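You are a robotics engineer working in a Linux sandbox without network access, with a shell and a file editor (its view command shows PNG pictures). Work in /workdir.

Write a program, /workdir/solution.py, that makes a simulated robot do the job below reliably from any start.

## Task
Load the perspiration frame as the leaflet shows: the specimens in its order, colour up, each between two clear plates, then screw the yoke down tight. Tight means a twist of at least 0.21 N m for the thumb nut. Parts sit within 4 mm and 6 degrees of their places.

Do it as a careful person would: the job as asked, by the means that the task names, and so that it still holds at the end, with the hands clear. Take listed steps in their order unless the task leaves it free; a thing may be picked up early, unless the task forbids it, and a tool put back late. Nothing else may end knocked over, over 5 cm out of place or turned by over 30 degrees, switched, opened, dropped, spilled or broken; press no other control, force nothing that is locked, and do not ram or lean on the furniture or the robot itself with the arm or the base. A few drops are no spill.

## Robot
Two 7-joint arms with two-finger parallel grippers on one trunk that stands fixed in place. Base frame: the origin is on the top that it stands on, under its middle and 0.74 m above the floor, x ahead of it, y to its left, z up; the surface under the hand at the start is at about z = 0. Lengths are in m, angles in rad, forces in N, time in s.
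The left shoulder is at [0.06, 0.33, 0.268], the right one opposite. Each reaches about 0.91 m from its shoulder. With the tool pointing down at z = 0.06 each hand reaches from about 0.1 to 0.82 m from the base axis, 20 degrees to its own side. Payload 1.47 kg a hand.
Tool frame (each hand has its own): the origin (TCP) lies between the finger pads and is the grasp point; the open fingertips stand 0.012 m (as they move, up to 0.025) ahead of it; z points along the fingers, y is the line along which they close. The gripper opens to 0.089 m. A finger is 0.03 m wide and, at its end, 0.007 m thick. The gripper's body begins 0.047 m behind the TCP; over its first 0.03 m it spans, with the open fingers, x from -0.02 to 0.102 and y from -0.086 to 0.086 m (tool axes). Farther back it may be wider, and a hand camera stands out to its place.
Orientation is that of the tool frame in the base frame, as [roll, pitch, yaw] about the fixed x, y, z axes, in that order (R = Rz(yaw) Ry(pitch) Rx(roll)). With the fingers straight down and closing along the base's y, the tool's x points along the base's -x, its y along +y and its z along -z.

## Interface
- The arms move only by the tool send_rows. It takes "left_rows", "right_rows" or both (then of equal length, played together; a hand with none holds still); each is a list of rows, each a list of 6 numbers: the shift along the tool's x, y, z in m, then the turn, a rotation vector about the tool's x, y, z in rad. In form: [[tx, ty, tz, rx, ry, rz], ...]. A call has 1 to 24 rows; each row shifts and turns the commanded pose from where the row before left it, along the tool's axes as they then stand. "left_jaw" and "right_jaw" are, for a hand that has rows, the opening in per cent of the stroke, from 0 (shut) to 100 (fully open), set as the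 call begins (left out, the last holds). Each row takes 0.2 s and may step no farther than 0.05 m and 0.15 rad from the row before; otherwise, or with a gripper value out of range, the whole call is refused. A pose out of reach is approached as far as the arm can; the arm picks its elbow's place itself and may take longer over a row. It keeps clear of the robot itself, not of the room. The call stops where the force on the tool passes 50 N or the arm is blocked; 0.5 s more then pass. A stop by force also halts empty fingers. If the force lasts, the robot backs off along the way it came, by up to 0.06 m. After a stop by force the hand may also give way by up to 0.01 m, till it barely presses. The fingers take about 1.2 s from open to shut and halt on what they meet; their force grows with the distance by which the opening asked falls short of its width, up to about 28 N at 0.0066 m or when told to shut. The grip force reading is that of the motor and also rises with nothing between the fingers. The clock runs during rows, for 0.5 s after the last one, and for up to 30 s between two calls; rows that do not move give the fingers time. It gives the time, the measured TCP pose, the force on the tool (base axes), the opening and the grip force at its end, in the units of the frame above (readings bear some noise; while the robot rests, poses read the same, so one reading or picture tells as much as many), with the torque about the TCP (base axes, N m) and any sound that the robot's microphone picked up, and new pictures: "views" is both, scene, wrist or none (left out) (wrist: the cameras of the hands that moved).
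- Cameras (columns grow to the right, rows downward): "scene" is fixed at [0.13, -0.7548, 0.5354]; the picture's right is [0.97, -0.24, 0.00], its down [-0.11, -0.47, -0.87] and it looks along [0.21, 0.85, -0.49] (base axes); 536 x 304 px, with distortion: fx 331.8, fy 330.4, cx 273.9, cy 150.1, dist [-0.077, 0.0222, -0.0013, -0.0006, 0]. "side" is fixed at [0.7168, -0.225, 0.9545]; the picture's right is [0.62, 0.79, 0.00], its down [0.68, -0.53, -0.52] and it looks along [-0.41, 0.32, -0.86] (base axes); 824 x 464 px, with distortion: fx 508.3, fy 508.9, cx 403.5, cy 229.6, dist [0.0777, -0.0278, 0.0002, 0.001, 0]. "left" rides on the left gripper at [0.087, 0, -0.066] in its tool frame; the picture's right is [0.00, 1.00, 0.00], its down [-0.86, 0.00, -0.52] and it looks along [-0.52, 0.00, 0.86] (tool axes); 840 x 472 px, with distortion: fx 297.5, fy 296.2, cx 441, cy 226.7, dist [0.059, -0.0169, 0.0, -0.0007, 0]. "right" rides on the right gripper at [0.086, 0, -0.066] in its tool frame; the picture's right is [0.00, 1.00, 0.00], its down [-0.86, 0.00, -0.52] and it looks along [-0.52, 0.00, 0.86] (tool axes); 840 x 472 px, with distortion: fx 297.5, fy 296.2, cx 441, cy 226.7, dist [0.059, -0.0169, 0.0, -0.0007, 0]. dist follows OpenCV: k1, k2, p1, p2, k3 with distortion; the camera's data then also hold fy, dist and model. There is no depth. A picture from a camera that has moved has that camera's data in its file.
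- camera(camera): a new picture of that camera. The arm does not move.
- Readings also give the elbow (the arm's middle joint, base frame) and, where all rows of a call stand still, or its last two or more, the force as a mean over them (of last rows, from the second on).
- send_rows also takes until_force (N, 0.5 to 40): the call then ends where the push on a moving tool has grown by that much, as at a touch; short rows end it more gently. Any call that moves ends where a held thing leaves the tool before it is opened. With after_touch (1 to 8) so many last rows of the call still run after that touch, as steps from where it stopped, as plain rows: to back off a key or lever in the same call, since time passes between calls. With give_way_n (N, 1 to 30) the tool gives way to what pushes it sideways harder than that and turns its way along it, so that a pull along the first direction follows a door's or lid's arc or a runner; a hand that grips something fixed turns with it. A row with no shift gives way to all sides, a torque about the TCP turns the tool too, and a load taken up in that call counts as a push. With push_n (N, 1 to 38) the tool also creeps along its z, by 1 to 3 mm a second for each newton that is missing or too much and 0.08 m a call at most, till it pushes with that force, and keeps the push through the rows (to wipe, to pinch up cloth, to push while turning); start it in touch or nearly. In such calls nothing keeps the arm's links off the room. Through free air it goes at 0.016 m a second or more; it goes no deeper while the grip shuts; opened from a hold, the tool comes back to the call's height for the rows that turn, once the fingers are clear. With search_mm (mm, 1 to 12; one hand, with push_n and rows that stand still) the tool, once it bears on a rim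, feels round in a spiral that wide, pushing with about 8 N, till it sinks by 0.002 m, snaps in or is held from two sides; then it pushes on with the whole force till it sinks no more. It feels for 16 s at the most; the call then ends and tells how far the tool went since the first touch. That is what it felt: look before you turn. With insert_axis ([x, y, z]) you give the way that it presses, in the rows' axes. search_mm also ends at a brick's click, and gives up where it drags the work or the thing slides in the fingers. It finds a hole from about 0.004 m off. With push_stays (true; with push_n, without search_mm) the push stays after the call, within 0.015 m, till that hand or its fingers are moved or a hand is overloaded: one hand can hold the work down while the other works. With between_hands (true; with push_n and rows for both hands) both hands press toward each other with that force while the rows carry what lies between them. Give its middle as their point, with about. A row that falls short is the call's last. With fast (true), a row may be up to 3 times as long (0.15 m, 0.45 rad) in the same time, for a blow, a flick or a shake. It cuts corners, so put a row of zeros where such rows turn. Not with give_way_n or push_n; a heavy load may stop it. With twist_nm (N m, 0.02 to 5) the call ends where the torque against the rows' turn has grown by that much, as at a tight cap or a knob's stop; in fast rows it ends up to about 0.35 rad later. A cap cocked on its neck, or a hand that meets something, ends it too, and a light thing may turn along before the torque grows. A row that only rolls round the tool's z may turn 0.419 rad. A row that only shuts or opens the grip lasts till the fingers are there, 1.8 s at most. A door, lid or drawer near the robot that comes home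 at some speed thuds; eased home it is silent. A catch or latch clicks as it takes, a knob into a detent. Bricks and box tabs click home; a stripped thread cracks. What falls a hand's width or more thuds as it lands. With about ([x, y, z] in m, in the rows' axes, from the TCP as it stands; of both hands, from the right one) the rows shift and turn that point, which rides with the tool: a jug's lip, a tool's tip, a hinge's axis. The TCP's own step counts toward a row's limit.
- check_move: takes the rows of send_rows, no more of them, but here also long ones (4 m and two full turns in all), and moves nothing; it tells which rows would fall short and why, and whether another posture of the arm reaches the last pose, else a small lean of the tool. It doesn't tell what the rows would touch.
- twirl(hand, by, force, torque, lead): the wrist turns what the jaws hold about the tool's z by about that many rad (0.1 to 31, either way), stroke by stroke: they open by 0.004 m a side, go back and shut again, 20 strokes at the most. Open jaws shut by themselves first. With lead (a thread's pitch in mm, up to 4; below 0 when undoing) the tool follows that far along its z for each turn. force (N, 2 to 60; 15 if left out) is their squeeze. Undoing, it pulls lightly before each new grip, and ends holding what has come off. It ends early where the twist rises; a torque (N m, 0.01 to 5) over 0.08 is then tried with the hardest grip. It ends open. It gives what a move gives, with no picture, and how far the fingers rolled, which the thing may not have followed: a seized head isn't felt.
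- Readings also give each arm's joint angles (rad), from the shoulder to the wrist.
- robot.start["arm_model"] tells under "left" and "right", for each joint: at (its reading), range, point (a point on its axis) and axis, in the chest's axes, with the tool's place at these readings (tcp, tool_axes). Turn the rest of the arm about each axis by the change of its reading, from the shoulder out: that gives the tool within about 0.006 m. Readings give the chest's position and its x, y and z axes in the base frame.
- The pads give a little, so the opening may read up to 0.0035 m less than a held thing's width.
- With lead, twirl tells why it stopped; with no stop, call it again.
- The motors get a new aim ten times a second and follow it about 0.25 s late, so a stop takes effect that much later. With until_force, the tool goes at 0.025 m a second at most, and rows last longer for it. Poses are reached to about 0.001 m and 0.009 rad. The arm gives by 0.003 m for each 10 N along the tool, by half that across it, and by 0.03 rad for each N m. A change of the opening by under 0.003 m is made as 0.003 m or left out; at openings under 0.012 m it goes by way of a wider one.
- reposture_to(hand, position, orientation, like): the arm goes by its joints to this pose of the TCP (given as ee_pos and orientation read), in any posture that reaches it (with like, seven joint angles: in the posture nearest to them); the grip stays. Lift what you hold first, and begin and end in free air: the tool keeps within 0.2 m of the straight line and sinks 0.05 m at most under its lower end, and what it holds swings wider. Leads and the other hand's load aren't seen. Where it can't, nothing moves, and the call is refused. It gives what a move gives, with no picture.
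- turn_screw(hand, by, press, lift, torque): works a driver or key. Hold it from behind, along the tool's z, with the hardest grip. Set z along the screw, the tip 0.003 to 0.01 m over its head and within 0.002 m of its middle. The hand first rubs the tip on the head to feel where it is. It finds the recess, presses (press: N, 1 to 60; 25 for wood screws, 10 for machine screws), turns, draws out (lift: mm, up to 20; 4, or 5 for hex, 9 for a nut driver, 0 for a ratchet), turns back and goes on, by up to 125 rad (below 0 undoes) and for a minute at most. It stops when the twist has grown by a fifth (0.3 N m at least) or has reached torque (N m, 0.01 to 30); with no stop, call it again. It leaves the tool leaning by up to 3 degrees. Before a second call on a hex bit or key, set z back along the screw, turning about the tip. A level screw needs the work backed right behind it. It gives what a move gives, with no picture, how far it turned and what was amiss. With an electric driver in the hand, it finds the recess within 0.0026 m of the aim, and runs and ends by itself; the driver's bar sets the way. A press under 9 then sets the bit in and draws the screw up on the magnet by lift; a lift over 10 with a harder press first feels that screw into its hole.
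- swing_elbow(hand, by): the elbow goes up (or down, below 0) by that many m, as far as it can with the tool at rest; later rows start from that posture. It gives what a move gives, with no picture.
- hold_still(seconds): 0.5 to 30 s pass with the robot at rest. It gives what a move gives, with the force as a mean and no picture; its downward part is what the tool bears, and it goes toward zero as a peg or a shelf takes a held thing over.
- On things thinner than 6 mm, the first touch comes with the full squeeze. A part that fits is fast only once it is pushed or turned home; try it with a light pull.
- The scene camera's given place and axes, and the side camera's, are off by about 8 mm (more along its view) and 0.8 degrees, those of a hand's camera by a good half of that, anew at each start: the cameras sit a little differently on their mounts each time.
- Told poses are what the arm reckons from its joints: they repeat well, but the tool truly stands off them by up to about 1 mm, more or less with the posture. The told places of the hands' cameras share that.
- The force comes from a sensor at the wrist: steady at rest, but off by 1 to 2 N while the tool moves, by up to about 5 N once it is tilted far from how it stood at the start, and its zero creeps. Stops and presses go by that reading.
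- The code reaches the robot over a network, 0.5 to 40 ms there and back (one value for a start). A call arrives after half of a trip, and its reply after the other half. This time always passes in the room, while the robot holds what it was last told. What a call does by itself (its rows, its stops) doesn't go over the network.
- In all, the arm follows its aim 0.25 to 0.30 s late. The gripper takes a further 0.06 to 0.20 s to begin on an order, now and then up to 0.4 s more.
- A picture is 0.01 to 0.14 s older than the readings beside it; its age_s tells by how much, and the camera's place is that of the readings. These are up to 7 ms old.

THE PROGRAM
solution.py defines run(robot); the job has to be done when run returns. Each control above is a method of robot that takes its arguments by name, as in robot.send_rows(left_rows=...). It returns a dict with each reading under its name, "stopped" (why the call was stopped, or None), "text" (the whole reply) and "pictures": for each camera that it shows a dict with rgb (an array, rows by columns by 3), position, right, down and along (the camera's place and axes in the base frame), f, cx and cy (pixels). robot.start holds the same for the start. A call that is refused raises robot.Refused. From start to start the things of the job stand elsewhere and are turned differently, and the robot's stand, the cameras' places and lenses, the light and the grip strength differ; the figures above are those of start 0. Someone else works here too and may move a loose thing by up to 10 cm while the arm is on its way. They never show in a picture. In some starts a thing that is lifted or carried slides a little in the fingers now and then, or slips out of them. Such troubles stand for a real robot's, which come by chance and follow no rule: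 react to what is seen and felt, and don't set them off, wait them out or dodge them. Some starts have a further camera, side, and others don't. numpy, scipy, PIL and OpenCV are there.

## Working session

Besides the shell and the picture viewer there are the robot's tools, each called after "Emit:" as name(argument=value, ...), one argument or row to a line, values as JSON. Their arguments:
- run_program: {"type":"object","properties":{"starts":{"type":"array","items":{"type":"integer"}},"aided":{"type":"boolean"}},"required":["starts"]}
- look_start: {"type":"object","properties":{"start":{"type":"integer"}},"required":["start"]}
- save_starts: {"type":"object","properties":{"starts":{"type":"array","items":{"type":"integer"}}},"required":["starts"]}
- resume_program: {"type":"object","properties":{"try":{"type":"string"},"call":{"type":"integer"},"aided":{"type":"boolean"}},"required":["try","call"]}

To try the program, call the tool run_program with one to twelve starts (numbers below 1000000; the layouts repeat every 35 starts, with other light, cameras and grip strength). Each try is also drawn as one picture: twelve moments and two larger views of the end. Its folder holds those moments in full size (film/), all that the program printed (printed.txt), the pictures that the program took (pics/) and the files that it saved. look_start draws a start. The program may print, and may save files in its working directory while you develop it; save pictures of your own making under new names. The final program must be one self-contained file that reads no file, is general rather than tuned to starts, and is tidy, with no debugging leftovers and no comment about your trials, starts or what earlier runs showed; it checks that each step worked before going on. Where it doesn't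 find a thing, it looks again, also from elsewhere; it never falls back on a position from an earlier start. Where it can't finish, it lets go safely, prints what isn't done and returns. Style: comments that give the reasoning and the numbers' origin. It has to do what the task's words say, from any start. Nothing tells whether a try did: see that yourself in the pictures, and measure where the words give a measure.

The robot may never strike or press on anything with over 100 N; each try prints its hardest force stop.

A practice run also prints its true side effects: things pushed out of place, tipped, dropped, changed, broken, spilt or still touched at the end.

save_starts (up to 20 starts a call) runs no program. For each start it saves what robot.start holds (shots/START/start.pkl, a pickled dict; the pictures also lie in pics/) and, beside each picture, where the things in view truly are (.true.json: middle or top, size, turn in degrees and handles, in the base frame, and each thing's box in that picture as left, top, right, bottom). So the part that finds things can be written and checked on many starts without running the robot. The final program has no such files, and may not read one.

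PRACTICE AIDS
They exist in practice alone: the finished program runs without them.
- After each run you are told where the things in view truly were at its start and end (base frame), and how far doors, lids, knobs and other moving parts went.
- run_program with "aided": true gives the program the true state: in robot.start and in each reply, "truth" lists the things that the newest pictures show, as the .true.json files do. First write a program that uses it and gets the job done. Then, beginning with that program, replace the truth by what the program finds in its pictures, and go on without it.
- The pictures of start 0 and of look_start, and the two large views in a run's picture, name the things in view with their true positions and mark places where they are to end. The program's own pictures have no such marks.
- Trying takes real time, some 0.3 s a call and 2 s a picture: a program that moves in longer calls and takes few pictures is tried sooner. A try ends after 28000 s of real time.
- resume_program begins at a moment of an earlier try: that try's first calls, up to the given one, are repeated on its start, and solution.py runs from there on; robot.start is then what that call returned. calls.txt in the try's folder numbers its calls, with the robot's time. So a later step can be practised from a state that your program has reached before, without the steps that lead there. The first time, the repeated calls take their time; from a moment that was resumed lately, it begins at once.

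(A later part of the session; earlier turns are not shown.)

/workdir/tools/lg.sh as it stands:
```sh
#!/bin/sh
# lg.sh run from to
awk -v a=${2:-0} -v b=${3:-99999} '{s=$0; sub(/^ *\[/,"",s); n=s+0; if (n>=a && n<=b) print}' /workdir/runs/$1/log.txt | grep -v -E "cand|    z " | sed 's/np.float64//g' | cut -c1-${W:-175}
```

Emit:
run_program(
  starts=[126,127,128,130,131,132,133,134,135,136,138,139],
  aided=true,
)

```text
start 126: the program ran to its end; ended at 1387 s after 756 calls; force stops 0; side effects: none; picture: runs/049_start126/film.png
truly, at the start (base frame, m): frame base middle [0.239, 0.262, 0.045], turned -72.0 degrees; acrylic plate middle [0.197, 0.446, 0.015], turned -13.0 degrees; webbing specimen middle [0.38, -0.04, 0.013], turned -3.0 degrees; acrylic plate middle [0.217, 0.533, 0.015], turned -13.0 degrees; webbing specimen middle [0.388, 0.106, 0.013], turned -3.0 degrees; acrylic plate middle [0.237, 0.621, 0.015], turned -13.0 degrees; webbing specimen middle [0.375, -0.113, 0.013], turned -3.0 degrees; acrylic plate middle [0.443, 0.497, 0.015], turned -6.0 degrees; webbing specimen middle [0.384, 0.033, 0.013], turned -3.0 degrees; acrylic plate middle [0.452, 0.586, 0.015], turned -6.0 degrees; pressure plate middle [0.433, 0.407, 0.023], turned -6.0 degrees; yoke bar middle [0.367, 0.258, 0.004], turned 92.0 degrees; thumb nut middle [0.484, 0.195, 0.008], turned -31.0 degrees; thumb nut middle [0.541, -0.103, 0.008], turned 80.0 degrees; plate rest middle [0.382, -0.004, 0.006], turned -93.0 degrees; plate rest middle [0.443, 0.497, 0.006], turned -96.0 degrees
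truly, at the end (base frame, m): frame base middle [0.246, 0.131, 0.045], turned -86.0 degrees; acrylic plate middle [0.245, 0.131, 0.046], turned -86.0 degrees; webbing specimen middle [0.246, 0.131, 0.02], turned 94.0 degrees; acrylic plate middle [0.246, 0.132, 0.039], turned -86.0 degrees; webbing specimen middle [0.247, 0.13, 0.028], turned 94.0 degrees; acrylic plate middle [0.246, 0.131, 0.031], turned -86.0 degrees; webbing specimen middle [0.247, 0.131, 0.035], turned 94.0 degrees; acrylic plate middle [0.246, 0.131, 0.024], turned -87.0 degrees; webbing specimen middle [0.247, 0.131, 0.042], turned -86.0 degrees; acrylic plate middle [0.247, 0.132, 0.016], turned -86.0 degrees; pressure plate middle [0.246, 0.132, 0.06], turned -86.0 degrees; yoke bar middle [0.246, 0.131, 0.075], turned 94.0 degrees; thumb nut middle [0.242, 0.193, 0.086], turned 109.0 degrees; thumb nut middle [0.25, 0.068, 0.087], turned 170.0 degrees; plate rest middle [0.217, 0.533, 0.006], turned -103.0 degrees; plate rest middle [0.443, 0.497, 0.006], turned -96.0 degrees
the clear plate has slipped out of the fingers; looking again
DONE
real 976

start 127: the program ran to its end; ended at 1564 s after 919 calls; force stops 0; side effects: none; picture: runs/049_start127/film.png
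truly, at the start (base frame, m): frame base middle [0.434, -0.002, 0.045], turned 3.0 degrees; acrylic plate middle [0.598, 0.172, 0.015], turned -88.0 degrees; webbing specimen middle [0.145, 0.15, 0.013], turned -65.0 degrees; acrylic plate middle [0.688, 0.176, 0.015], turned -88.0 degrees; webbing specimen middle [0.276, 0.213, 0.013], turned -65.0 degrees; acrylic plate middle [0.777, 0.18, 0.015], turned -88.0 degrees; webbing specimen middle [0.079, 0.118, 0.013], turned -65.0 degrees; acrylic plate middle [0.712, -0.113, 0.015], turned -100.0 degrees; webbing specimen middle [0.21, 0.181, 0.013], turned -65.0 degrees; acrylic plate middle [0.8, -0.128, 0.015], turned -100.0 degrees; pressure plate middle [0.623, -0.097, 0.023], turned -100.0 degrees; yoke bar middle [0.368, -0.132, 0.004], turned 23.0 degrees; thumb nut middle [0.211, -0.064, 0.008], turned 78.0 degrees; thumb nut middle [0.476, 0.114, 0.008], turned 47.0 degrees; plate rest middle [0.177, 0.165, 0.006], turned -155.0 degrees; leaflet middle [0.382, -0.306, 0.133], turned -178.0 degrees
truly, at the end (base frame, m): frame base middle [0.434, -0.002, 0.045], turned 3.0 degrees; acrylic plate middle [0.433, -0.002, 0.016], turned -177.0 degrees; webbing specimen middle [0.433, -0.002, 0.02], turned 4.0 degrees; acrylic plate middle [0.433, -0.002, 0.031], turned -177.0 degrees; webbing specimen middle [0.433, -0.002, 0.027], turned -177.0 degrees; acrylic plate middle [0.432, -0.002, 0.038], turned -177.0 degrees; webbing specimen middle [0.433, 0.001, 0.035], turned -177.0 degrees; acrylic plate middle [0.433, -0.001, 0.024], turned 4.0 degrees; webbing specimen middle [0.434, -0.003, 0.042], turned 4.0 degrees; acrylic plate middle [0.433, -0.002, 0.046], turned 3.0 degrees; pressure plate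 middle [0.435, -0.001, 0.059], turned 3.0 degrees; yoke bar middle [0.367, -0.132, 0.004], turned 23.0 degrees; thumb nut middle [0.211, -0.064, 0.008], turned 78.0 degrees; thumb nut middle [0.476, 0.114, 0.008], turned 47.0 degrees; leaflet middle [0.382, -0.306, 0.133], turned -178.0 degrees
the green specimen has slipped out of the fingers; looking again
the green specimen has slipped out of the fingers; looking again
the green specimen has slipped out of the fingers; looking again
the right hand finds no way there; looking again
the clear plate has slipped out of the fingers; looking again
the pressure plate has slipped out of the fingers; looking again
TROUBLE no pressure plate is to be seen
real 1072

start 128: the program ran to its end; ended at 1543 s after 818 calls; force stops 0; side effects: none; picture: runs/049_start128/film.png
truly, at the start (base frame, m): frame base middle [0.233, 0.066, 0.045], turned 0.0 degrees; acrylic plate middle [0.248, 0.204, 0.015], turned 8.0 degrees; webbing specimen middle [0.241, -0.341, 0.013], turned 26.0 degrees; acrylic plate middle [0.235, 0.293, 0.015], turned 8.0 degrees; webbing specimen middle [0.177, -0.21, 0.013], turned 26.0 degrees; acrylic plate middle [0.222, 0.382, 0.015], turned 8.0 degrees; webbing specimen middle [0.273, -0.407, 0.013], turned 26.0 degrees; acrylic plate middle [0.465, 0.258, 0.015], turned 1.0 degrees; webbing specimen middle [0.209, -0.276, 0.013], turned 26.0 degrees; acrylic plate middle [0.463, 0.348, 0.015], turned 1.0 degrees; pressure plate middle [0.467, 0.168, 0.023], turned 1.0 degrees; yoke bar middle [0.429, -0.164, 0.004], turned 163.0 degrees; thumb nut middle [0.331, -0.087, 0.008], turned 130.0 degrees; thumb nut middle [0.363, -0.267, 0.008], turned 66.0 degrees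; leaflet middle [0.646, -0.048, 0.133], turned -88.0 degrees; plate rest middle [0.465, 0.258, 0.006], turned -89.0 degrees
truly, at the end (base frame, m): frame base middle [0.233, 0.066, 0.045], turned -1.0 degrees; acrylic plate middle [0.234, 0.067, 0.031], turned 179.0 degrees; webbing specimen middle [0.235, 0.065, 0.02], turned 180.0 degrees; acrylic plate middle [0.234, 0.067, 0.039], turned -1.0 degrees; webbing specimen middle [0.233, 0.066, 0.028], turned -1.0 degrees; acrylic plate middle [0.233, 0.066, 0.046], turned 179.0 degrees; webbing specimen middle [0.234, 0.066, 0.035], turned 179.0 degrees; acrylic plate middle [0.234, 0.065, 0.016], turned -1.0 degrees; webbing specimen middle [0.232, 0.066, 0.042], turned 179.0 degrees; acrylic plate middle [0.233, 0.066, 0.024], turned -1.0 degrees; pressure plate middle [0.233, 0.066, 0.06], turned 0.0 degrees; yoke bar middle [0.232, 0.066, 0.075], turned 179.0 degrees; thumb nut middle [0.295, 0.065, 0.086], turned -126.0 degrees; thumb nut middle [0.17, 0.067, 0.087], turned 73.0 degrees
the green specimen has slipped out of the fingers; looking again
DONE
real 1026

start 130: the program ran to its end; ended at 1329 s after 688 calls; force stops 0; side effects: none; picture: runs/049_start130/film.png
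truly, at the start (base frame, m): frame base middle [0.288, 0.217, 0.045], turned -86.0 degrees; acrylic plate middle [0.205, 0.388, 0.015], turned 6.0 degrees; webbing specimen middle [0.181, -0.134, 0.013], turned -20.0 degrees; acrylic plate middle [0.196, 0.478, 0.015], turned 6.0 degrees; webbing specimen middle [0.23, 0.003, 0.013], turned -20.0 degrees; acrylic plate middle [0.187, 0.568, 0.015], turned 6.0 degrees; webbing specimen middle [0.156, -0.203, 0.013], turned -20.0 degrees; acrylic plate middle [0.442, 0.514, 0.015], turned -8.0 degrees; webbing specimen middle [0.205, -0.065, 0.013], turned -20.0 degrees; acrylic plate middle [0.455, 0.603, 0.015], turned -8.0 degrees; pressure plate middle [0.429, 0.425, 0.023], turned -8.0 degrees; yoke bar middle [0.441, 0.131, 0.004], turned 118.0 degrees; thumb nut middle [0.454, 0.253, 0.008], turned -33.0 degrees; thumb nut middle [0.4, -0.136, 0.008], turned 77.0 degrees; leaflet middle [0.643, 0.129, 0.133], turned -86.0 degrees; plate rest middle [0.442, 0.514, 0.006], turned -98.0 degrees
truly, at the end (base frame, m): frame base middle [0.287, 0.217, 0.045], turned -86.0 degrees; acrylic plate middle [0.288, 0.219, 0.046], turned -86.0 degrees; webbing specimen middle [0.287, 0.217, 0.02], turned 93.0 degrees; acrylic plate middle [0.288, 0.218, 0.039], turned -86.0 degrees; webbing specimen middle [0.287, 0.218, 0.028], turned 94.0 degrees; acrylic plate middle [0.287, 0.217, 0.031], turned -86.0 degrees; webbing specimen middle [0.288, 0.217, 0.035], turned 94.0 degrees; acrylic plate middle [0.287, 0.217, 0.024], turned 94.0 degrees; webbing specimen middle [0.288, 0.218, 0.042], turned -87.0 degrees; acrylic plate middle [0.287, 0.216, 0.016], turned -87.0 degrees; pressure plate middle [0.287, 0.218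, 0.059], turned 94.0 degrees; yoke bar middle [0.288, 0.217, 0.074], turned -86.0 degrees; thumb nut middle [0.284, 0.28, 0.086], turned 165.0 degrees; thumb nut middle [0.291, 0.155, 0.086], turned 40.0 degrees; plate rest middle [0.442, 0.514, 0.006], turned -98.0 degrees; plate rest middle [0.196, 0.478, 0.006], turned -84.0 degrees
the yellow specimen has slipped out of the fingers; looking again
DONE
real 929

start 131: the program ran to its end; ended at 1284 s after 724 calls; force stops 0; side effects: none; picture: runs/049_start131/film.png
truly, at the start (base frame, m): frame base middle [0.222, 0.264, 0.045], turned 145.0 degrees; acrylic plate middle [0.095, 0.454, 0.015], turned -24.0 degrees; webbing specimen middle [0.184, -0.059, 0.013], turned -13.0 degrees; acrylic plate middle [0.132, 0.536, 0.015], turned -24.0 degrees; webbing specimen middle [0.217, 0.084, 0.013], turned -13.0 degrees; acrylic plate middle [0.169, 0.618, 0.015], turned -24.0 degrees; webbing specimen middle [0.167, -0.13, 0.013], turned -13.0 degrees; acrylic plate middle [0.423, 0.498, 0.015], turned -4.0 degrees; webbing specimen middle [0.201, 0.013, 0.013], turned -13.0 degrees; acrylic plate middle [0.429, 0.588, 0.015], turned -4.0 degrees; pressure plate middle [0.397, 0.407, 0.023], turned 5.0 degrees; yoke bar middle [0.382, -0.034, 0.004], turned -172.0 degrees; thumb nut middle [0.373, 0.168, 0.008], turned -136.0 degrees; thumb nut middle [0.413, -0.161, 0.008], turned 140.0 degrees; leaflet middle [0.606, 0.13, 0.133], turned -90.0 degrees; plate rest middle [0.423, 0.498, 0.006], turned -94.0 degrees
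truly, at the end (base frame, m): frame base middle [0.343, 0.279, 0.045], turned -174.0 degrees; acrylic plate middle [0.342, 0.279, 0.046], turned -174.0 degrees; webbing specimen middle [0.343, 0.279, 0.02], turned 6.0 degrees; acrylic plate middle [0.342, 0.279, 0.039], turned 6.0 degrees; webbing specimen middle [0.343, 0.279, 0.028], turned 7.0 degrees; acrylic plate middle [0.343, 0.28, 0.031], turned -174.0 degrees; webbing specimen middle [0.342, 0.279, 0.035], turned 6.0 degrees; acrylic plate middle [0.343, 0.279, 0.024], turned 6.0 degrees; webbing specimen middle [0.343, 0.279, 0.042], turned 7.0 degrees; acrylic plate middle [0.342, 0.28, 0.016], turned -174.0 degrees; pressure plate middle [0.342, 0.279, 0.06], turned 6.0 degrees; yoke bar middle [0.342, 0.279, 0.074], turned -174.0 degrees; thumb nut middle [0.281, 0.273, 0.087], turned -117.0 degrees; thumb nut middle [0.405, 0.286, 0.086], turned -172.0 degrees; plate rest middle [0.423, 0.498, 0.006], turned -94.0 degrees; plate rest middle [0.132, 0.536, 0.006], turned -114.0 degrees
DONE
real 917

start 132: the program ran to its end; ended at 1553 s after 844 calls; force stops 0; side effects: none; picture: runs/049_start132/film.png
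truly, at the start (base frame, m): frame base middle [0.295, 0.119, 0.045], turned -94.0 degrees; acrylic plate middle [0.227, 0.32, 0.015], turned 16.0 degrees; webbing specimen middle [0.233, -0.194, 0.013], turned -10.0 degrees; acrylic plate middle [0.203, 0.407, 0.015], turned 16.0 degrees; webbing specimen middle [0.258, -0.05, 0.013], turned -10.0 degrees; acrylic plate middle [0.179, 0.494, 0.015], turned 16.0 degrees; webbing specimen middle [0.221, -0.266, 0.013], turned -10.0 degrees; acrylic plate middle [0.461, 0.407, 0.015], turned -17.0 degrees; webbing specimen middle [0.246, -0.122, 0.013], turned -10.0 degrees; acrylic plate middle [0.487, 0.492, 0.015], turned -17.0 degrees; pressure plate middle [0.434, 0.321, 0.023], turned -17.0 degrees; yoke bar middle [0.453, 0.204, 0.004], turned -158.0 degrees; thumb nut middle [0.188, 0.097, 0.008], turned 41.0 degrees; thumb nut middle [0.467, -0.05, 0.008], turned 117.0 degrees; leaflet middle [0.64, -0.089, 0.133], turned -87.0 degrees; plate rest middle [0.461, 0.407, 0.006], turned -107.0 degrees
truly, at the end (base frame, m): frame base middle [0.295, 0.119, 0.045], turned -94.0 degrees; acrylic plate middle [0.295, 0.118, 0.031], turned 86.0 degrees; acrylic plate middle [0.295, 0.118, 0.046], turned 87.0 degrees; webbing specimen middle [0.295, 0.12, 0.028], turned 89.0 degrees; acrylic plate middle [0.296, 0.12, 0.039], turned -94.0 degrees; webbing specimen middle [0.295, 0.119, 0.035], turned 87.0 degrees; acrylic plate middle [0.296, 0.12, 0.024], turned -94.0 degrees; acrylic plate middle [0.294, 0.118, 0.016], turned -94.0 degrees; pressure plate middle [0.295, 0.12, 0.059], turned -94.0 degrees; yoke bar middle [0.295, 0.119, 0.074], turned -94.0 degrees; thumb nut middle [0.29, 0.057, 0.086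], turned 180.0 degrees; thumb nut middle [0.299, 0.182, 0.087], turned -171.0 degrees
the clear plate has slipped out of the fingers; looking again
the blue specimen has slipped out of the fingers; looking again
the clear plate has slipped out of the fingers; looking again
DONE
real 1056

start 133: the program ran to its end; ended at 1376 s after 758 calls; force stops 0; side effects: none; picture: runs/049_start133/film.png
truly, at the start (base frame, m): frame base middle [0.171, 0.157, 0.045], turned -173.0 degrees; acrylic plate middle [0.296, 0.314, 0.015], turned 6.0 degrees; webbing specimen middle [0.274, -0.159, 0.013], turned 13.0 degrees; acrylic plate middle [0.287, 0.403, 0.015], turned 6.0 degrees; webbing specimen middle [0.241, -0.017, 0.013], turned 13.0 degrees; acrylic plate middle [0.278, 0.493, 0.015], turned 6.0 degrees; webbing specimen middle [0.29, -0.23, 0.013], turned 13.0 degrees; acrylic plate middle [0.449, 0.424, 0.015], turned 0.0 degrees; webbing specimen middle [0.257, -0.088, 0.013], turned 13.0 degrees; acrylic plate middle [0.449, 0.514, 0.015], turned 0.0 degrees; pressure plate middle [0.441, 0.322, 0.023], turned 30.0 degrees; yoke bar middle [0.428, 0.116, 0.004], turned -53.0 degrees; thumb nut middle [0.401, -0.11, 0.008], turned 146.0 degrees; thumb nut middle [0.472, -0.066, 0.008], turned 31.0 degrees; plate rest middle [0.449, 0.424, 0.006], turned -90.0 degrees; plate rest middle [0.287, 0.403, 0.006], turned -84.0 degrees
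truly, at the end (base frame, m): frame base middle [0.225, 0.144, 0.045], turned -157.0 degrees; acrylic plate middle [0.225, 0.143, 0.039], turned 23.0 degrees; webbing specimen middle [0.225, 0.142, 0.02], turned 22.0 degrees; acrylic plate middle [0.225, 0.144, 0.046], turned -157.0 degrees; webbing specimen middle [0.226, 0.143, 0.028], turned 23.0 degrees; acrylic plate middle [0.225, 0.143, 0.031], turned -157.0 degrees; webbing specimen middle [0.225, 0.143, 0.035], turned 23.0 degrees; acrylic plate middle [0.225, 0.143, 0.024], turned 23.0 degrees; webbing specimen middle [0.225, 0.144, 0.042], turned 23.0 degrees; acrylic plate middle [0.224, 0.142, 0.016], turned 23.0 degrees; pressure plate middle [0.225, 0.143, 0.06], turned -157.0 degrees; yoke bar middle [0.225, 0.143, 0.074], turned 22.0 degrees; thumb nut middle [0.282, 0.168, 0.086], turned 123.0 degrees; thumb nut middle [0.167, 0.12, 0.086], turned 155.0 degrees
DONE
real 961

start 134: the program ran to its end; ended at 1224 s after 638 calls; force stops 1, the hardest at 50 N; side effects: none; picture: runs/049_start134/film.png
truly, at the start (base frame, m): frame base middle [0.186, 0.191, 0.045], turned 121.0 degrees; acrylic plate middle [0.287, 0.392, 0.015], turned 1.0 degrees; webbing specimen middle [0.246, -0.118, 0.013], turned -5.0 degrees; acrylic plate middle [0.285, 0.482, 0.015], turned 1.0 degrees; webbing specimen middle [0.257, 0.028, 0.013], turned -5.0 degrees; acrylic plate middle [0.283, 0.572, 0.015], turned 1.0 degrees; webbing specimen middle [0.24, -0.191, 0.013], turned -5.0 degrees; acrylic plate middle [0.434, 0.439, 0.015], turned 7.0 degrees; webbing specimen middle [0.252, -0.045, 0.013], turned -5.0 degrees; acrylic plate middle [0.423, 0.528, 0.015],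 turned 7.0 degrees; pressure plate middle [0.444, 0.35, 0.023], turned 7.0 degrees; yoke bar middle [0.111, -0.12, 0.004], turned -59.0 degrees; thumb nut middle [0.384, 0.106, 0.008], turned 106.0 degrees; thumb nut middle [0.466, 0.138, 0.008], turned -130.0 degrees; plate rest middle [0.285, 0.482, 0.006], turned -89.0 degrees; plate rest middle [0.434, 0.439, 0.006], turned -83.0 degrees
truly, at the end (base frame, m): frame base middle [0.325, 0.215, 0.045], turned 179.0 degrees; acrylic plate middle [0.326, 0.216, 0.046], turned 179.0 degrees; webbing specimen middle [0.326, 0.215, 0.02], turned -1.0 degrees; acrylic plate middle [0.325, 0.216, 0.039], turned -1.0 degrees; webbing specimen middle [0.326, 0.216, 0.028], turned -1.0 degrees; acrylic plate middle [0.326, 0.216, 0.031], turned -1.0 degrees; webbing specimen middle [0.326, 0.216, 0.035], turned -1.0 degrees; acrylic plate middle [0.325, 0.216, 0.024], turned -1.0 degrees; webbing specimen middle [0.326, 0.215, 0.042], turned -1.0 degrees; acrylic plate middle [0.325, 0.215, 0.016], turned -1.0 degrees; pressure plate middle [0.325, 0.215, 0.06], turned -1.0 degrees; yoke bar middle [0.324, 0.215, 0.074], turned -1.0 degrees; thumb nut middle [0.388, 0.214, 0.086], turned -138.0 degrees; thumb nut middle [0.263, 0.217, 0.086], turned -154.0 degrees; plate rest middle [0.285, 0.482, 0.006], turned -89.0 degrees; plate rest middle [0.434, 0.439, 0.006], turned -83.0 degrees
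DONE
real 850

start 135: the program ran to its end; ended at 1420 s after 719 calls; force stops 0; side effects: none; picture: runs/049_start135/film.png
truly, at the start (base frame, m): frame base middle [0.307, 0.111, 0.045], turned 118.0 degrees; acrylic plate middle [0.265, 0.322, 0.015], turned 14.0 degrees; webbing specimen middle [0.28, -0.222, 0.013], turned -5.0 degrees; acrylic plate middle [0.244, 0.41, 0.015], turned 14.0 degrees; webbing specimen middle [0.292, -0.077, 0.013], turned -5.0 degrees; acrylic plate middle [0.223, 0.497, 0.015], turned 14.0 degrees; webbing specimen middle [0.274, -0.295, 0.013], turned -5.0 degrees; acrylic plate middle [0.44, 0.412, 0.015], turned -6.0 degrees; webbing specimen middle [0.286, -0.149, 0.013], turned -5.0 degrees; acrylic plate middle [0.45, 0.502, 0.015], turned -6.0 degrees; pressure plate middle [0.431, 0.332, 0.023], turned -10.0 degrees; yoke bar middle [0.432, -0.104, 0.004], turned -100.0 degrees; thumb nut middle [0.401, -0.334, 0.008], turned -136.0 degrees; plate rest middle [0.44, 0.412, 0.006], turned -96.0 degrees; plate rest middle [0.283, -0.186, 0.006], turned -95.0 degrees; leaflet middle [0.628, 0.11, 0.133], turned -88.0 degrees
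truly, at the end (base frame, m): frame base middle [0.307, 0.111, 0.045], turned 118.0 degrees; acrylic plate middle [0.308, 0.111, 0.031], turned -63.0 degrees; webbing specimen middle [0.309, 0.11, 0.02], turned 118.0 degrees; acrylic plate middle [0.307, 0.111, 0.046], turned -63.0 degrees; webbing specimen middle [0.308, 0.111, 0.028], turned 118.0 degrees; acrylic plate middle [0.308, 0.111, 0.039], turned -62.0 degrees; webbing specimen middle [0.308, 0.11, 0.035], turned 118.0 degrees; acrylic plate middle [0.308, 0.111, 0.024], turned -63.0 degrees; webbing specimen middle [0.308, 0.111, 0.042], turned -62.0 degrees; acrylic plate middle [0.308, 0.11, 0.016], turned -62.0 degrees; pressure plate middle [0.307, 0.111, 0.06], turned 117.0 degrees; yoke bar middle [0.308, 0.11, 0.074], turned -63.0 degrees; thumb nut middle [0.336, 0.055, 0.086], turned 40.0 degrees; thumb nut middle [0.278, 0.166, 0.086], turned 71.0 degrees
DONE
real 981

start 136: the program ran to its end; ended at 1540 s after 802 calls; force stops 0; side effects: none; picture: runs/049_start136/film.png
truly, at the start (base frame, m): frame base middle [0.273, 0.102, 0.045], turned 42.0 degrees; acrylic plate middle [0.271, 0.322, 0.015], turned -16.0 degrees; webbing specimen middle [0.269, -0.216, 0.013], turned -8.0 degrees; acrylic plate middle [0.295, 0.409, 0.015], turned -16.0 degrees; webbing specimen middle [0.29, -0.072, 0.013], turned -8.0 degrees; acrylic plate middle [0.32, 0.495, 0.015], turned -16.0 degrees; webbing specimen middle [0.258, -0.288, 0.013], turned -8.0 degrees; acrylic plate middle [0.472, 0.392, 0.015], turned -13.0 degrees; webbing specimen middle [0.279, -0.144, 0.013], turned -8.0 degrees; acrylic plate middle [0.493, 0.48, 0.015], turned -13.0 degrees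; pressure plate middle [0.451, 0.305, 0.023], turned -13.0 degrees; yoke bar middle [0.409, -0.244, 0.004], turned 93.0 degrees; thumb nut middle [0.407, 0.157, 0.008], turned 20.0 degrees; thumb nut middle [0.455, -0.109, 0.008], turned -178.0 degrees; leaflet middle [0.624, -0.046, 0.133], turned -90.0 degrees; plate rest middle [0.295, 0.409, 0.006], turned -106.0 degrees
truly, at the end (base frame, m): frame base middle [0.273, 0.102, 0.045], turned 42.0 degrees; acrylic plate middle [0.273, 0.102, 0.046], turned 43.0 degrees; webbing specimen middle [0.272, 0.102, 0.02], turned 42.0 degrees; acrylic plate middle [0.274, 0.102, 0.039], turned -138.0 degrees; webbing specimen middle [0.274, 0.1, 0.028], turned 42.0 degrees; acrylic plate middle [0.274, 0.102, 0.031], turned -138.0 degrees; webbing specimen middle [0.273, 0.101, 0.035], turned 43.0 degrees; acrylic plate middle [0.273, 0.102, 0.024], turned -138.0 degrees; webbing specimen middle [0.274, 0.101, 0.042], turned 42.0 degrees; acrylic plate middle [0.273, 0.102, 0.016], turned -138.0 degrees; pressure plate middle [0.273, 0.101, 0.06], turned -138.0 degrees; yoke bar middle [0.273, 0.101, 0.074], turned -138.0 degrees; thumb nut middle [0.319, 0.144, 0.086], turned -144.0 degrees; thumb nut middle [0.227, 0.06, 0.086], turned -19.0 degrees
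DONE
real 1059

start 138: the program ran to its end; ended at 1313 s after 668 calls; force stops 0; side effects: none; picture: runs/049_start138/film.png
truly, at the start (base frame, m): frame base middle [0.383, 0.15, 0.045], turned -179.0 degrees; acrylic plate middle [0.253, 0.347, 0.015], turned -6.0 degrees; webbing specimen middle [0.312, -0.155, 0.013], turned -1.0 degrees; acrylic plate middle [0.263, 0.437, 0.015], turned -6.0 degrees; webbing specimen middle [0.314, -0.009, 0.013], turned -1.0 degrees; acrylic plate middle [0.273, 0.526, 0.015], turned -6.0 degrees; webbing specimen middle [0.311, -0.228, 0.013], turned -1.0 degrees; acrylic plate middle [0.459, 0.391, 0.015], turned -7.0 degrees; webbing specimen middle [0.313, -0.082, 0.013], turned -1.0 degrees; acrylic plate middle [0.47, 0.481, 0.015], turned -7.0 degrees; pressure plate middle [0.447, 0.302, 0.023], turned -7.0 degrees; yoke bar middle [0.115, 0.151, 0.004], turned 92.0 degrees; thumb nut middle [0.428, 0.05, 0.008], turned -48.0 degrees; thumb nut middle [0.4, -0.231, 0.008], turned 18.0 degrees; leaflet middle [0.587, -0.057, 0.133], turned -90.0 degrees; plate rest middle [0.459, 0.391, 0.006], turned -97.0 degrees
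truly, at the end (base frame, m): frame base middle [0.383, 0.15, 0.045], turned -179.0 degrees; acrylic plate middle [0.383, 0.15, 0.046], turned 0.0 degrees; webbing specimen middle [0.384, 0.15, 0.02], turned 1.0 degrees; acrylic plate middle [0.384, 0.149, 0.039], turned 1.0 degrees; webbing specimen middle [0.383, 0.151, 0.028], turned 1.0 degrees; acrylic plate middle [0.384, 0.15, 0.031], turned 1.0 degrees; webbing specimen middle [0.384, 0.149, 0.035], turned 1.0 degrees; acrylic plate middle [0.383, 0.15, 0.024], turned 1.0 degrees; webbing specimen middle [0.384, 0.15, 0.042], turned 1.0 degrees; acrylic plate middle [0.384, 0.15, 0.016], turned 1.0 degrees; pressure plate middle [0.384, 0.149, 0.059], turned 1.0 degrees; yoke bar middle [0.382, 0.15, 0.074], turned 1.0 degrees; thumb nut middle [0.446, 0.151, 0.086], turned -118.0 degrees; thumb nut middle [0.321, 0.15, 0.086], turned -24.0 degrees; plate rest middle [0.263, 0.437, 0.006], turned -96.0 degrees
DONE
real 914

start 139: the program ran to its end; ended at 1759 s after 931 calls; force stops 0; side effects: none; picture: runs/049_start139/film.png
truly, at the start (base frame, m): frame base middle [0.386, -0.205, 0.045], turned 178.0 degrees; acrylic plate middle [0.169, -0.068, 0.015], turned -12.0 degrees; webbing specimen middle [0.235, -0.555, 0.013], turned 4.0 degrees; acrylic plate middle [0.188, 0.019, 0.015], turned -12.0 degrees; webbing specimen middle [0.224, -0.409, 0.013], turned 4.0 degrees; acrylic plate middle [0.207, 0.107, 0.015], turned -12.0 degrees; webbing specimen middle [0.24, -0.628, 0.013], turned 4.0 degrees; acrylic plate middle [0.464, 0.111, 0.015], turned 0.0 degrees; webbing specimen middle [0.229, -0.482, 0.013], turned 4.0 degrees; acrylic plate middle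 [0.463, 0.201, 0.015], turned 0.0 degrees; pressure plate middle [0.464, 0.021, 0.023], turned 0.0 degrees; yoke bar middle [0.393, -0.444, 0.004], turned -99.0 degrees; thumb nut middle [0.324, -0.315, 0.008], turned -51.0 degrees; thumb nut middle [0.368, -0.566, 0.008], turned 171.0 degrees; plate rest middle [0.188, 0.019, 0.006], turned -102.0 degrees; plate rest middle [0.464, 0.111, 0.006], turned -90.0 degrees
truly, at the end (base frame, m): frame base middle [0.386, -0.205, 0.045], turned 178.0 degrees; acrylic plate middle [0.386, -0.205, 0.039], turned 178.0 degrees; webbing specimen middle [0.388, -0.205, 0.02], turned 178.0 degrees; acrylic plate middle [0.387, -0.206, 0.024], turned 178.0 degrees; webbing specimen middle [0.386, -0.205, 0.028], turned 178.0 degrees; acrylic plate middle [0.387, -0.206, 0.016], turned 178.0 degrees; webbing specimen middle [0.387, -0.205, 0.035], turned 178.0 degrees; acrylic plate middle [0.387, -0.205, 0.031], turned -2.0 degrees; webbing specimen middle [0.387, -0.205, 0.042], turned -2.0 degrees; acrylic plate middle [0.387, -0.205, 0.046], turned -2.0 degrees; pressure plate middle [0.387, -0.205, 0.06], turned -2.0 degrees; yoke bar middle [0.387, -0.205, 0.075], turned -2.0 degrees; thumb nut middle [0.449, -0.207, 0.086], turned -154.0 degrees; thumb nut middle [0.324, -0.203, 0.087], turned 157.0 degrees; plate rest middle [0.232, -0.519, 0.006], turned -86.0 degrees
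the clear plate has slipped out of the fingers; looking again
the blue specimen has slipped out of the fingers; looking again
the blue specimen has slipped out of the fingers; looking again
the clear plate has slipped out of the fingers; looking again
the pressure plate has slipped out of the fingers; looking again
the thumb nut has slipped out of the fingers; looking again
DONE
real 1154
```

```bash
cd /workdir; L=$(grep -n "pressure plate has slipped" runs/049_start127/log.txt | head -1 | cut -d: -f1); sed -n "$((L-1)),$((L+16))p" runs/049_start127/log.txt | cut -c1-150; grep -B5 -A3 "finds no way" runs/049_start127/log.txt | cut -c1-170; grep -B4 -A5 "50 N" runs/049_start134/log.txt | cut -c1-170
```

```text
  [847] send_rows stopped: stopped in row 3 (right hand): the held thing left the tool
[847]   NOTE the pressure plate has slipped out of the fingers
[847]   DROPPED pressure plate [ 435.3   -2.3   79.     5.2 -179.4   -1.1]
[859]   frame 1.0 [-0.6  0.3  1.4  0. ] | true [ 0.6 -0.1] foot -0.8 yaw -0.4 tilt 0
[859]     cand 0.6 0.55 [434.6  -1.2  50.8] [-1.15  0.68]
[859]     cand 0.53 0.57 [434.9  -1.   49. ] [0.58 1.87]
[859]     cand 0.58 0.58 [434.6  -1.3  51. ] [-1.37  0.38]
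[859]     cand 0.26 0.41 [435.5   1.7  58.9] [10.6   5.14]
[859]     cand 0.19 0.4 [440.3  -3.3  47.8] [-12.87   4.17]
[859]     cand 0.28 0.29 [425.4   0.8  53. ] [12.18 -0.03]
[859]     cand 0.08 0.29 [396.7 -31.1  48.4] [-1.25 -7.69]
[859]     cand 0.06 0.33 [ 469.8 -129.6   80.8] [-10.37  21.94]
[859]     cand 0.07 0.2 [397.9 -31.   51.3] [ -4.64 -11.14]
[859]   RECOVER pressure plate 1.16 [ 1.2  0.5 50.2] [-1.  0.] | true [0.2 0.4] foot -3.0 yaw -0.6 tilt 0
[859] LAY pressure plate
[859]   NOTE hunt pressure plate [0.3 0.  0. ]
[862]   NOTE hunt pressure plate [0.3 0.3 0. ]
[867]   NOTE hunt pressure plate [ 0.3 -0.3  0. ]
[650]     cand 0.76 1.43 [ 801.5 -127.9   10.6] [-1.   -1.84]
[650]     cand 0.58 1.4 [ 802.6 -128.1   10.9] [-0.72 -5.9 ]
[650]   RECOVER clear plate 2.26 [ 359.6 -147.2    9.6] [-1. -1.] | true [-0.5  1.3] foot 1.8 yaw -0.0 tilt 0
[650]   reposture right [ 0.24  0.65 -0.08  1.22  0.16  1.08  2.63] inf 0.0
[652]   reposture right [ 0.57  0.73 -0.61  1.2   0.54  1.16  2.45] inf 0.0
[654]   NOTE the right hand finds no way there
[657]   frame 0.95 [-0.2  0.1  0.2  0.2] | true [0.4 0. ] foot -0.8 yaw -0.5 tilt 0
[657] LAY clear plate
[657]   holds [(np.float64(2.5), [0.0, 0.0, 0.0, -0.0, 0.0]), (np.float64(2.5), [3.142, 0.0, 0.0, -0.0, 0.0]), (np.float64(2.35), [0.0, 0.014, 0.0, -0.0, 0.0])]
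[39] calibrated left 0.3378147047499288 [-1.2 -2.3 -0.  -0.2  0.2  0.1] [186.  191.    0.    0.    0.  121.3]
[42]   frame 0.91 [ 0.5  0.1  0.6 -0. ] | true [-0.5 -0.1] foot -0.6 yaw -0.3 tilt 0
[44]   IK left 16 [ 0.12 -0.91  0.83  2.88  0.71  1.09  2.29] [ 0.04 -0.63  1.07  2.96  0.88  0.73  2.24] [ 0.25 -0.5   0.82  2.99  0.65  0.61  2.41]
[45]   NOTE frame gap 0.0076 [-2.2 -1.2 -0.1] -0.0625 -98.96949779219312 0.18000000000000002
  [46] send_rows stopped: stopped in row 4 (left hand): the force on the tool passed its limit at 50 N (the readings are from after the stop)
[46]   NOTE frame moved 0.0076 [ 2.2 -0.3  0.1] [ 0.4  8.3  0.6  0.1 -0.1 -0.1]
[51]   frame 0.95 [-0.1  1.1 -0.6 -0.4] | true [-0.3 -0.2] foot 0.6 yaw -0.7 tilt 0
[51]   NOTE hemmed 0.10175929651958882
[54]   frame 0.93 [ 0.1 -0.1  1.2 -0. ] | true [-0.5 -0.1] foot -0.5 yaw -0.7 tilt 0
[57]   NOTE frame gap 0.0076 [-2.1 -1.1  0.3] -0.0625 -102.32840353903414 0.18000000000000002
```

```bash
cd /workdir; wc -l dev/p*.py; cat dev/p2d_fallen.py
```

```text
   665 dev/p1_core.py
    71 dev/p2a_view.py
   286 dev/p2b_find.py
   161 dev/p2c_fit.py
   135 dev/p2d_fallen.py
  1240 dev/p3_job.py
  2558 total


# ----------------------------------------------------------------------------------------------
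# Finding a part that has fallen, and may lie tilted on anything
# ----------------------------------------------------------------------------------------------
FOUND = 1.2     # of 3: a point each for the fitted outline, the edges and the colour
LIES = 2.1      # a nut on its rim gets less, since its outline doesn't fit


class Clues:
    """What a view says for and against poses of a part, as maps that are quick to read."""

    def __init__(self, view, kind, others):
        self.view, self.kind = view, kind
        colours = view.log - view.arm.cast
        strength = np.abs(hue(colours))
        if kind is PLATE:           # against it speaks only the bare top; the rest may shine through
            bare = (strength < 0.08) & (colours.mean(-1) < view.arm.shade + 0.35)
            face = np.where(has_hue(colours, kind.hue, 0.08, 20) & (strength < 0.5), 1, -0.1 - bare)
        elif kind is PRESSURE_PLATE:
            face = np.where(strength < 0.1, (colours.mean(-1) - view.arm.shade) / 0.5 - 0.4, -1)
        elif kind is BACK:
            face = np.where(is_cream(view, colours), 1, -1)
        else:
            face = np.where(has_hue(colours, kind.hue, 0.25), 1, -1)
        ceiling = np.ones(face.shape, np.float32)
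        for box in others:          # their colours are accounted for
            cv2.fillConvexPoly(ceiling, view.hull(box), 0.1)
        self.face = face.clip(-1, ceiling).astype(np.float32) * view.free
        self.dark = np.clip((view.arm.shade - colours.mean(-1)) / 0.2, -1, 1) * (strength < 0.1)
        slopes = np.stack([cv2.Sobel(view.log, -1, 1 - axis, axis, scale=0.25) for axis in (0, 1)])
        turned = [np.linalg.norm(np.tensordot((-np.sin(a), np.cos(a)), slopes, 1), axis=-1) / 3 ** 0.5
                  for a in np.arange(8) * np.pi / 8]
        free = cv2.erode(view.free, np.ones((3, 3)))
        self.sharp = [np.clip((turned[k] - 0.7 * turned[k - 4] - 0.03) / 0.08, 0, 1) * free
                      for k in range(8)]
        self.edges = None
        along = np.linspace(-0.4, 0.4, 6) * (0.4 if kind is NUT else 1)     # four short tangents
        outline = [(side, k) for side in (-0.5, 0.5) for k in along]
        outline += [(k, side) for side, k in outline]
        inside = list(itertools.product(along, (-0.3, 0.3)))
        self.points = np.c_[np.array(outline + inside) * (kind.length, kind.width),
                            np.full(36, kind.thickness)]
        if kind is PRESSURE_PLATE:
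            self.points = np.vstack([self.points, [(x, 0, BOSS_TOP) for x in (BOSS_X, -BOSS_X)]])

    def blur(self, radius):
        wide = np.ones((2 * (radius // 2) + 1,) * 2)
        self.edges = np.stack([cv2.GaussianBlur(cv2.dilate(edge, wide), (0, 0), radius / 2)
                               for edge in self.sharp])

    def score(self, places, turns):
        """Up to 1 for an outline that lies on edges of its own direction, and as much for a
        face that covers the part's colour and no other."""
        pixels = self.view.project(self.points @ turns.transpose(0, 2, 1) + places[:, None])
        column, row = np.rint(pixels).astype(int).clip(0, np.subtract(self.face.shape, 1)[::-1]).T
        runs = pixels[:, 5:24:6] - pixels[:, 0:24:6]
        direction = np.rint(np.arctan2(runs[..., 1], runs[..., 0]) * 8 / np.pi).astype(int) % 8
        sides = self.edges[direction.T.repeat(6, 0), row[:24], column[:24]].reshape(4, 6, -1).mean(1)
        sight = self.view.camera[:3, 3] - places
        facing = (turns[:, :, 2] * sight).sum(1) / np.linalg.norm(sight, axis=1)
        face = self.face[row[24:36], column[24:36]].mean(0)
        if self.kind is PRESSURE_PLATE:
            face = (face + self.dark[row[36:], column[36:]].mean(0)) / 2
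        return (0.75 * sides.mean(0) + 0.25 * sides.min(0) + face) * facing.clip(0.01) ** 0.5


def locate(views, kind, place, others, ground, hints):
    """The part within 0.15 m of a place that the views agree on best. Random poses that keep
    above the ground are scored on blurred edges, and the best of them climb on ever sharper
    ones. The hints are likely poses, which are weighed in any case."""
    if not views:
        return Part(kind, make_pose(place))
    clues = [Clues(view, kind, others) for view in views]
    dice = np.random.default_rng(0)
    underside = np.array(list(itertools.product(*np.outer((kind.length, kind.width),
                                                          (-0.5, 0, 0.5)), [0])))

    def height(places, turns):
        points = underside @ turns.transpose(0, 2, 1) + places[:, None]
        return (points[..., 2] - ground(points)).min(1)

    def score(places, turns):
        return sum(clue.score(places, turns) for clue in clues) / len(clues)

    count = 50000
    tilts = dice.normal(size=(count, 3)) * dice.choice((0.03, 0.2, 0.5), (count, 1)) * (1, 1, 0)
    yaws = dice.uniform(0, np.pi, (count, 1)) * (0, 0, 1)
    turns = (Rotation.from_rotvec(tilts) * Rotation.from_rotvec(yaws)).as_matrix()
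    places = np.c_[place[:2] + dice.uniform(-0.15, 0.15, (count, 2)), np.zeros(count)]
    places[:, 2] = 0.07 * dice.random(count) ** 3 - height(places, turns)
    for radius, keep, step in ((9, 240, 0.006), (5, 120, 0.003), (3, 60, 0.002), (1, 40, 0.001)):
        for clue in clues:
            clue.blur(radius)
        best = np.argsort(-score(places, turns))[:keep]
        places, turns = places[best], turns[best]
        for _ in range(10):
            moves = dice.normal(size=(keep, 24, 6)) * step * dice.random((keep, 24, 1))
            moves[:, 0] = 0
            spins = Rotation.from_rotvec(moves[..., 3:].reshape(-1, 3) * (45, 25, 20))
            turns = turns.repeat(24, 0) @ spins.as_matrix()
            places = (places[:, None] + moves[..., :3]).reshape(-1, 3)
            places[:, 2] += np.maximum(0, -0.002 - height(places, turns))
            best = score(places, turns).reshape(keep, 24).argmax(1) + 24 * np.arange(keep)
            places, turns = places[best], turns[best]
    poses = list(hints)
    for k in np.argsort(-score(places, turns)):
        if all(np.linalg.norm(places[k] - p[:3, 3]) + 0.05 * np.linalg.norm(turns[k, :, 2] - p[:3, 2])
               > 0.004 for p in poses):
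            poses.append(make_pose(places[k], turns[k]))
    found = []
    for pose in poses[:len(hints) + 8]:
        pose, support = polish(views, kind, pose, (.002, .002, .002, .05, .03, .03 * (kind is not NUT)))
        single = pose[None, :3, 3], pose[None, :3, :3]
        log('    cand', round(support, 2), round(score(*single)[0], 2), six(pose)[:3], np.degrees(np.arcsin(pose[2, :2])))  #DBG
        if height(*single) > -0.003:
            found.append(Part(kind, pose, support + score(*single)[0], fallen=True))
    return max(found, key=lambda part: part.score, default=Part(kind, make_pose(place)))


def on_its_rim(views, place):
    """A nut that stands on the top within 15 mm of a place, or None. Cut at the height of its
    axis, what is brass in all views is then 30 mm long and under 21 mm wide, and not round."""
    steps = np.arange(-30, 31) * 0.001
    patches = [view.patch(flat_pose(*place[:2], NUT.width / 2, 0), steps, steps) for view in views]
    brass = np.all([has_hue(colours, NUT.hue, 0.2) | ~free for colours, free in patches], axis=0)
    if place[2] > NUT.width or not 250 < brass.sum() < 650:
        return None
    points = place[:2] + steps[np.argwhere(brass)[:, ::-1]]
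    spread, axes = np.linalg.eigh(np.cov(points.T))
    log('  RECOVER rim', brass.sum(), 4000 * np.sqrt(spread))  #DBG
    if spread[0] > 0.5 * spread[1] or not 0.026 < 4 * np.sqrt(spread[1]) < 0.037:
        return None
    middle = flat_pose(*points.mean(0), NUT.width / 2, np.arctan2(axes[1, 0], axes[0, 0]))
    return Part(NUT, middle @ nudge((NUT.thickness / 2, 0, 0, 0, -np.pi / 2, 0)), 2 * FOUND, True)
```

```bash
cd /workdir; grep -n "    def \|^def \|^class " dev/p3_job.py; W=170 tools/lg.sh 049_start127 835 900
```

```text
14:def nut_turns(x):
19:def on_edge(point, yaw, lean, gap):
26:def pinch(part, turn, along=0.0, roll=0.0, pitch=0.0, lean=0.0):
39:def drawn_back(tool, distance):
43:def way_down(arm, tool):
49:class Job:
50:    def __init__(self, robot):
66:    def level(self, count):
72:    def stack(self):
76:    def deck(self):
81:    def load_boxes(self, frame):
91:    def ground(self, points, parts=()):
102:    def look(self, arm):
105:    def look_around(self, x, y):
119:    def views_of(self, arm, point, height=0.27):
138:    def handiest(self, point):
142:    def note(self, view, middle, reach):
155:    def known(self, kind):
163:    def hunt(self, kind, near=None):
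181:    def survey(self):
204:    def read_leaflet(self):
225:    def frames_in(self, view):
230:    def calibrate(self, arm):
270:    def set_frame(self, pose):
274:    def check_frame(self, *views, guess=None, reach=0.006):
287:    def find_frame(self):
296:    def find_fallen(self, kind, place, hints=()):
339:    def is_seated(self, part, within=0.003):
346:    def feel_stack(self):
361:    def go(self, arm, options, gap=None):
365:    def strain(self, arm, point):
375:    def serves(self, arm):
380:    def go_to_turn(self, arm, ways, gap=None):
389:    def elbow_room(self, tool, gap):
399:    def lift(self, arm, z=TRAVEL_Z):
410:    def let_go(self, arm, kind):
415:    def free_hand(self, arm):
433:    def holds_for(self, part):
486:    def approach(self, kind):
489:        def effort(choice):
509:    def size_up(self, arm, part, reach):
528:    def pick(self, arm, part, hold):
561:    def pluck(self, part):
596:    def fetch(self, kind):
639:    def look_again(self, part):
650:    def free_room(self, place):
658:    def bare_spots(self, arm, room):
675:    def put_down(self, arm, tool):
687:    def set_aside(self, arm, overturned=False):
709:    def turn_over(self, arm):
757:    def drag(self, arm, tool, goal):
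770:    def shove(self, part, goal):
784:    def pull_clear(self, part):
792:        def hindrance(shift):
808:    def draw_near(self, part):
834:    def slide(self, arm, part, shift, inward, on_rails):
874:    def hemmed_in(self, frame):
880:    def towed(self, x, way):
888:    def tows(self):
908:    def make_room(self):
948:    def measure_load(self, view):
965:    def over_frame(self, arm, x):
985:    def ease_down(self, arm, seat, rims):
1019:    def seat(self, arm):
1034:    def unlay(self, pose=None):
1041:    def inspect(self, arm):
1066:    def lay(self):
1089:    def recover(self, trouble):
1106:    def start_nut(self, x):
1128:    def turn_nut(self, arm, x, angle, torque):
1141:    def grip_nut(self, x):
1163:    def screw_down(self):
1189:    def step(self):
1206:    def work(self):
1227:    def withdraw(self):
1236:    def left_undone(self):
  [847] send_rows stopped: stopped in row 3 (right hand): the held thing left the tool
[847]   NOTE the pressure plate has slipped out of the fingers
[847]   DROPPED pressure plate [ 435.3   -2.3   79.     5.2 -179.4   -1.1]
[859]   frame 1.0 [-0.6  0.3  1.4  0. ] | true [ 0.6 -0.1] foot -0.8 yaw -0.4 tilt 0
[859]   RECOVER pressure plate 1.16 [ 1.2  0.5 50.2] [-1.  0.] | true [0.2 0.4] foot -3.0 yaw -0.6 tilt 0
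[859] LAY pressure plate
[859]   NOTE hunt pressure plate [0.3 0.  0. ]
[862]   NOTE hunt pressure plate [0.3 0.3 0. ]
[867]   NOTE hunt pressure plate [ 0.3 -0.3  0. ]
[872]   NOTE hunt pressure plate [0.3 0.6 0. ]
[877]   NOTE hunt pressure plate [0.55 0.   0.  ]
[882]   NOTE hunt pressure plate [0.55 0.3  0.  ]
[887]   NOTE hunt pressure plate [ 0.55 -0.3   0.  ]
[892]   NOTE hunt pressure plate [0.55 0.6  0.  ]
[897]   NOTE hunt pressure plate [0.75 0.   0.  ]
```

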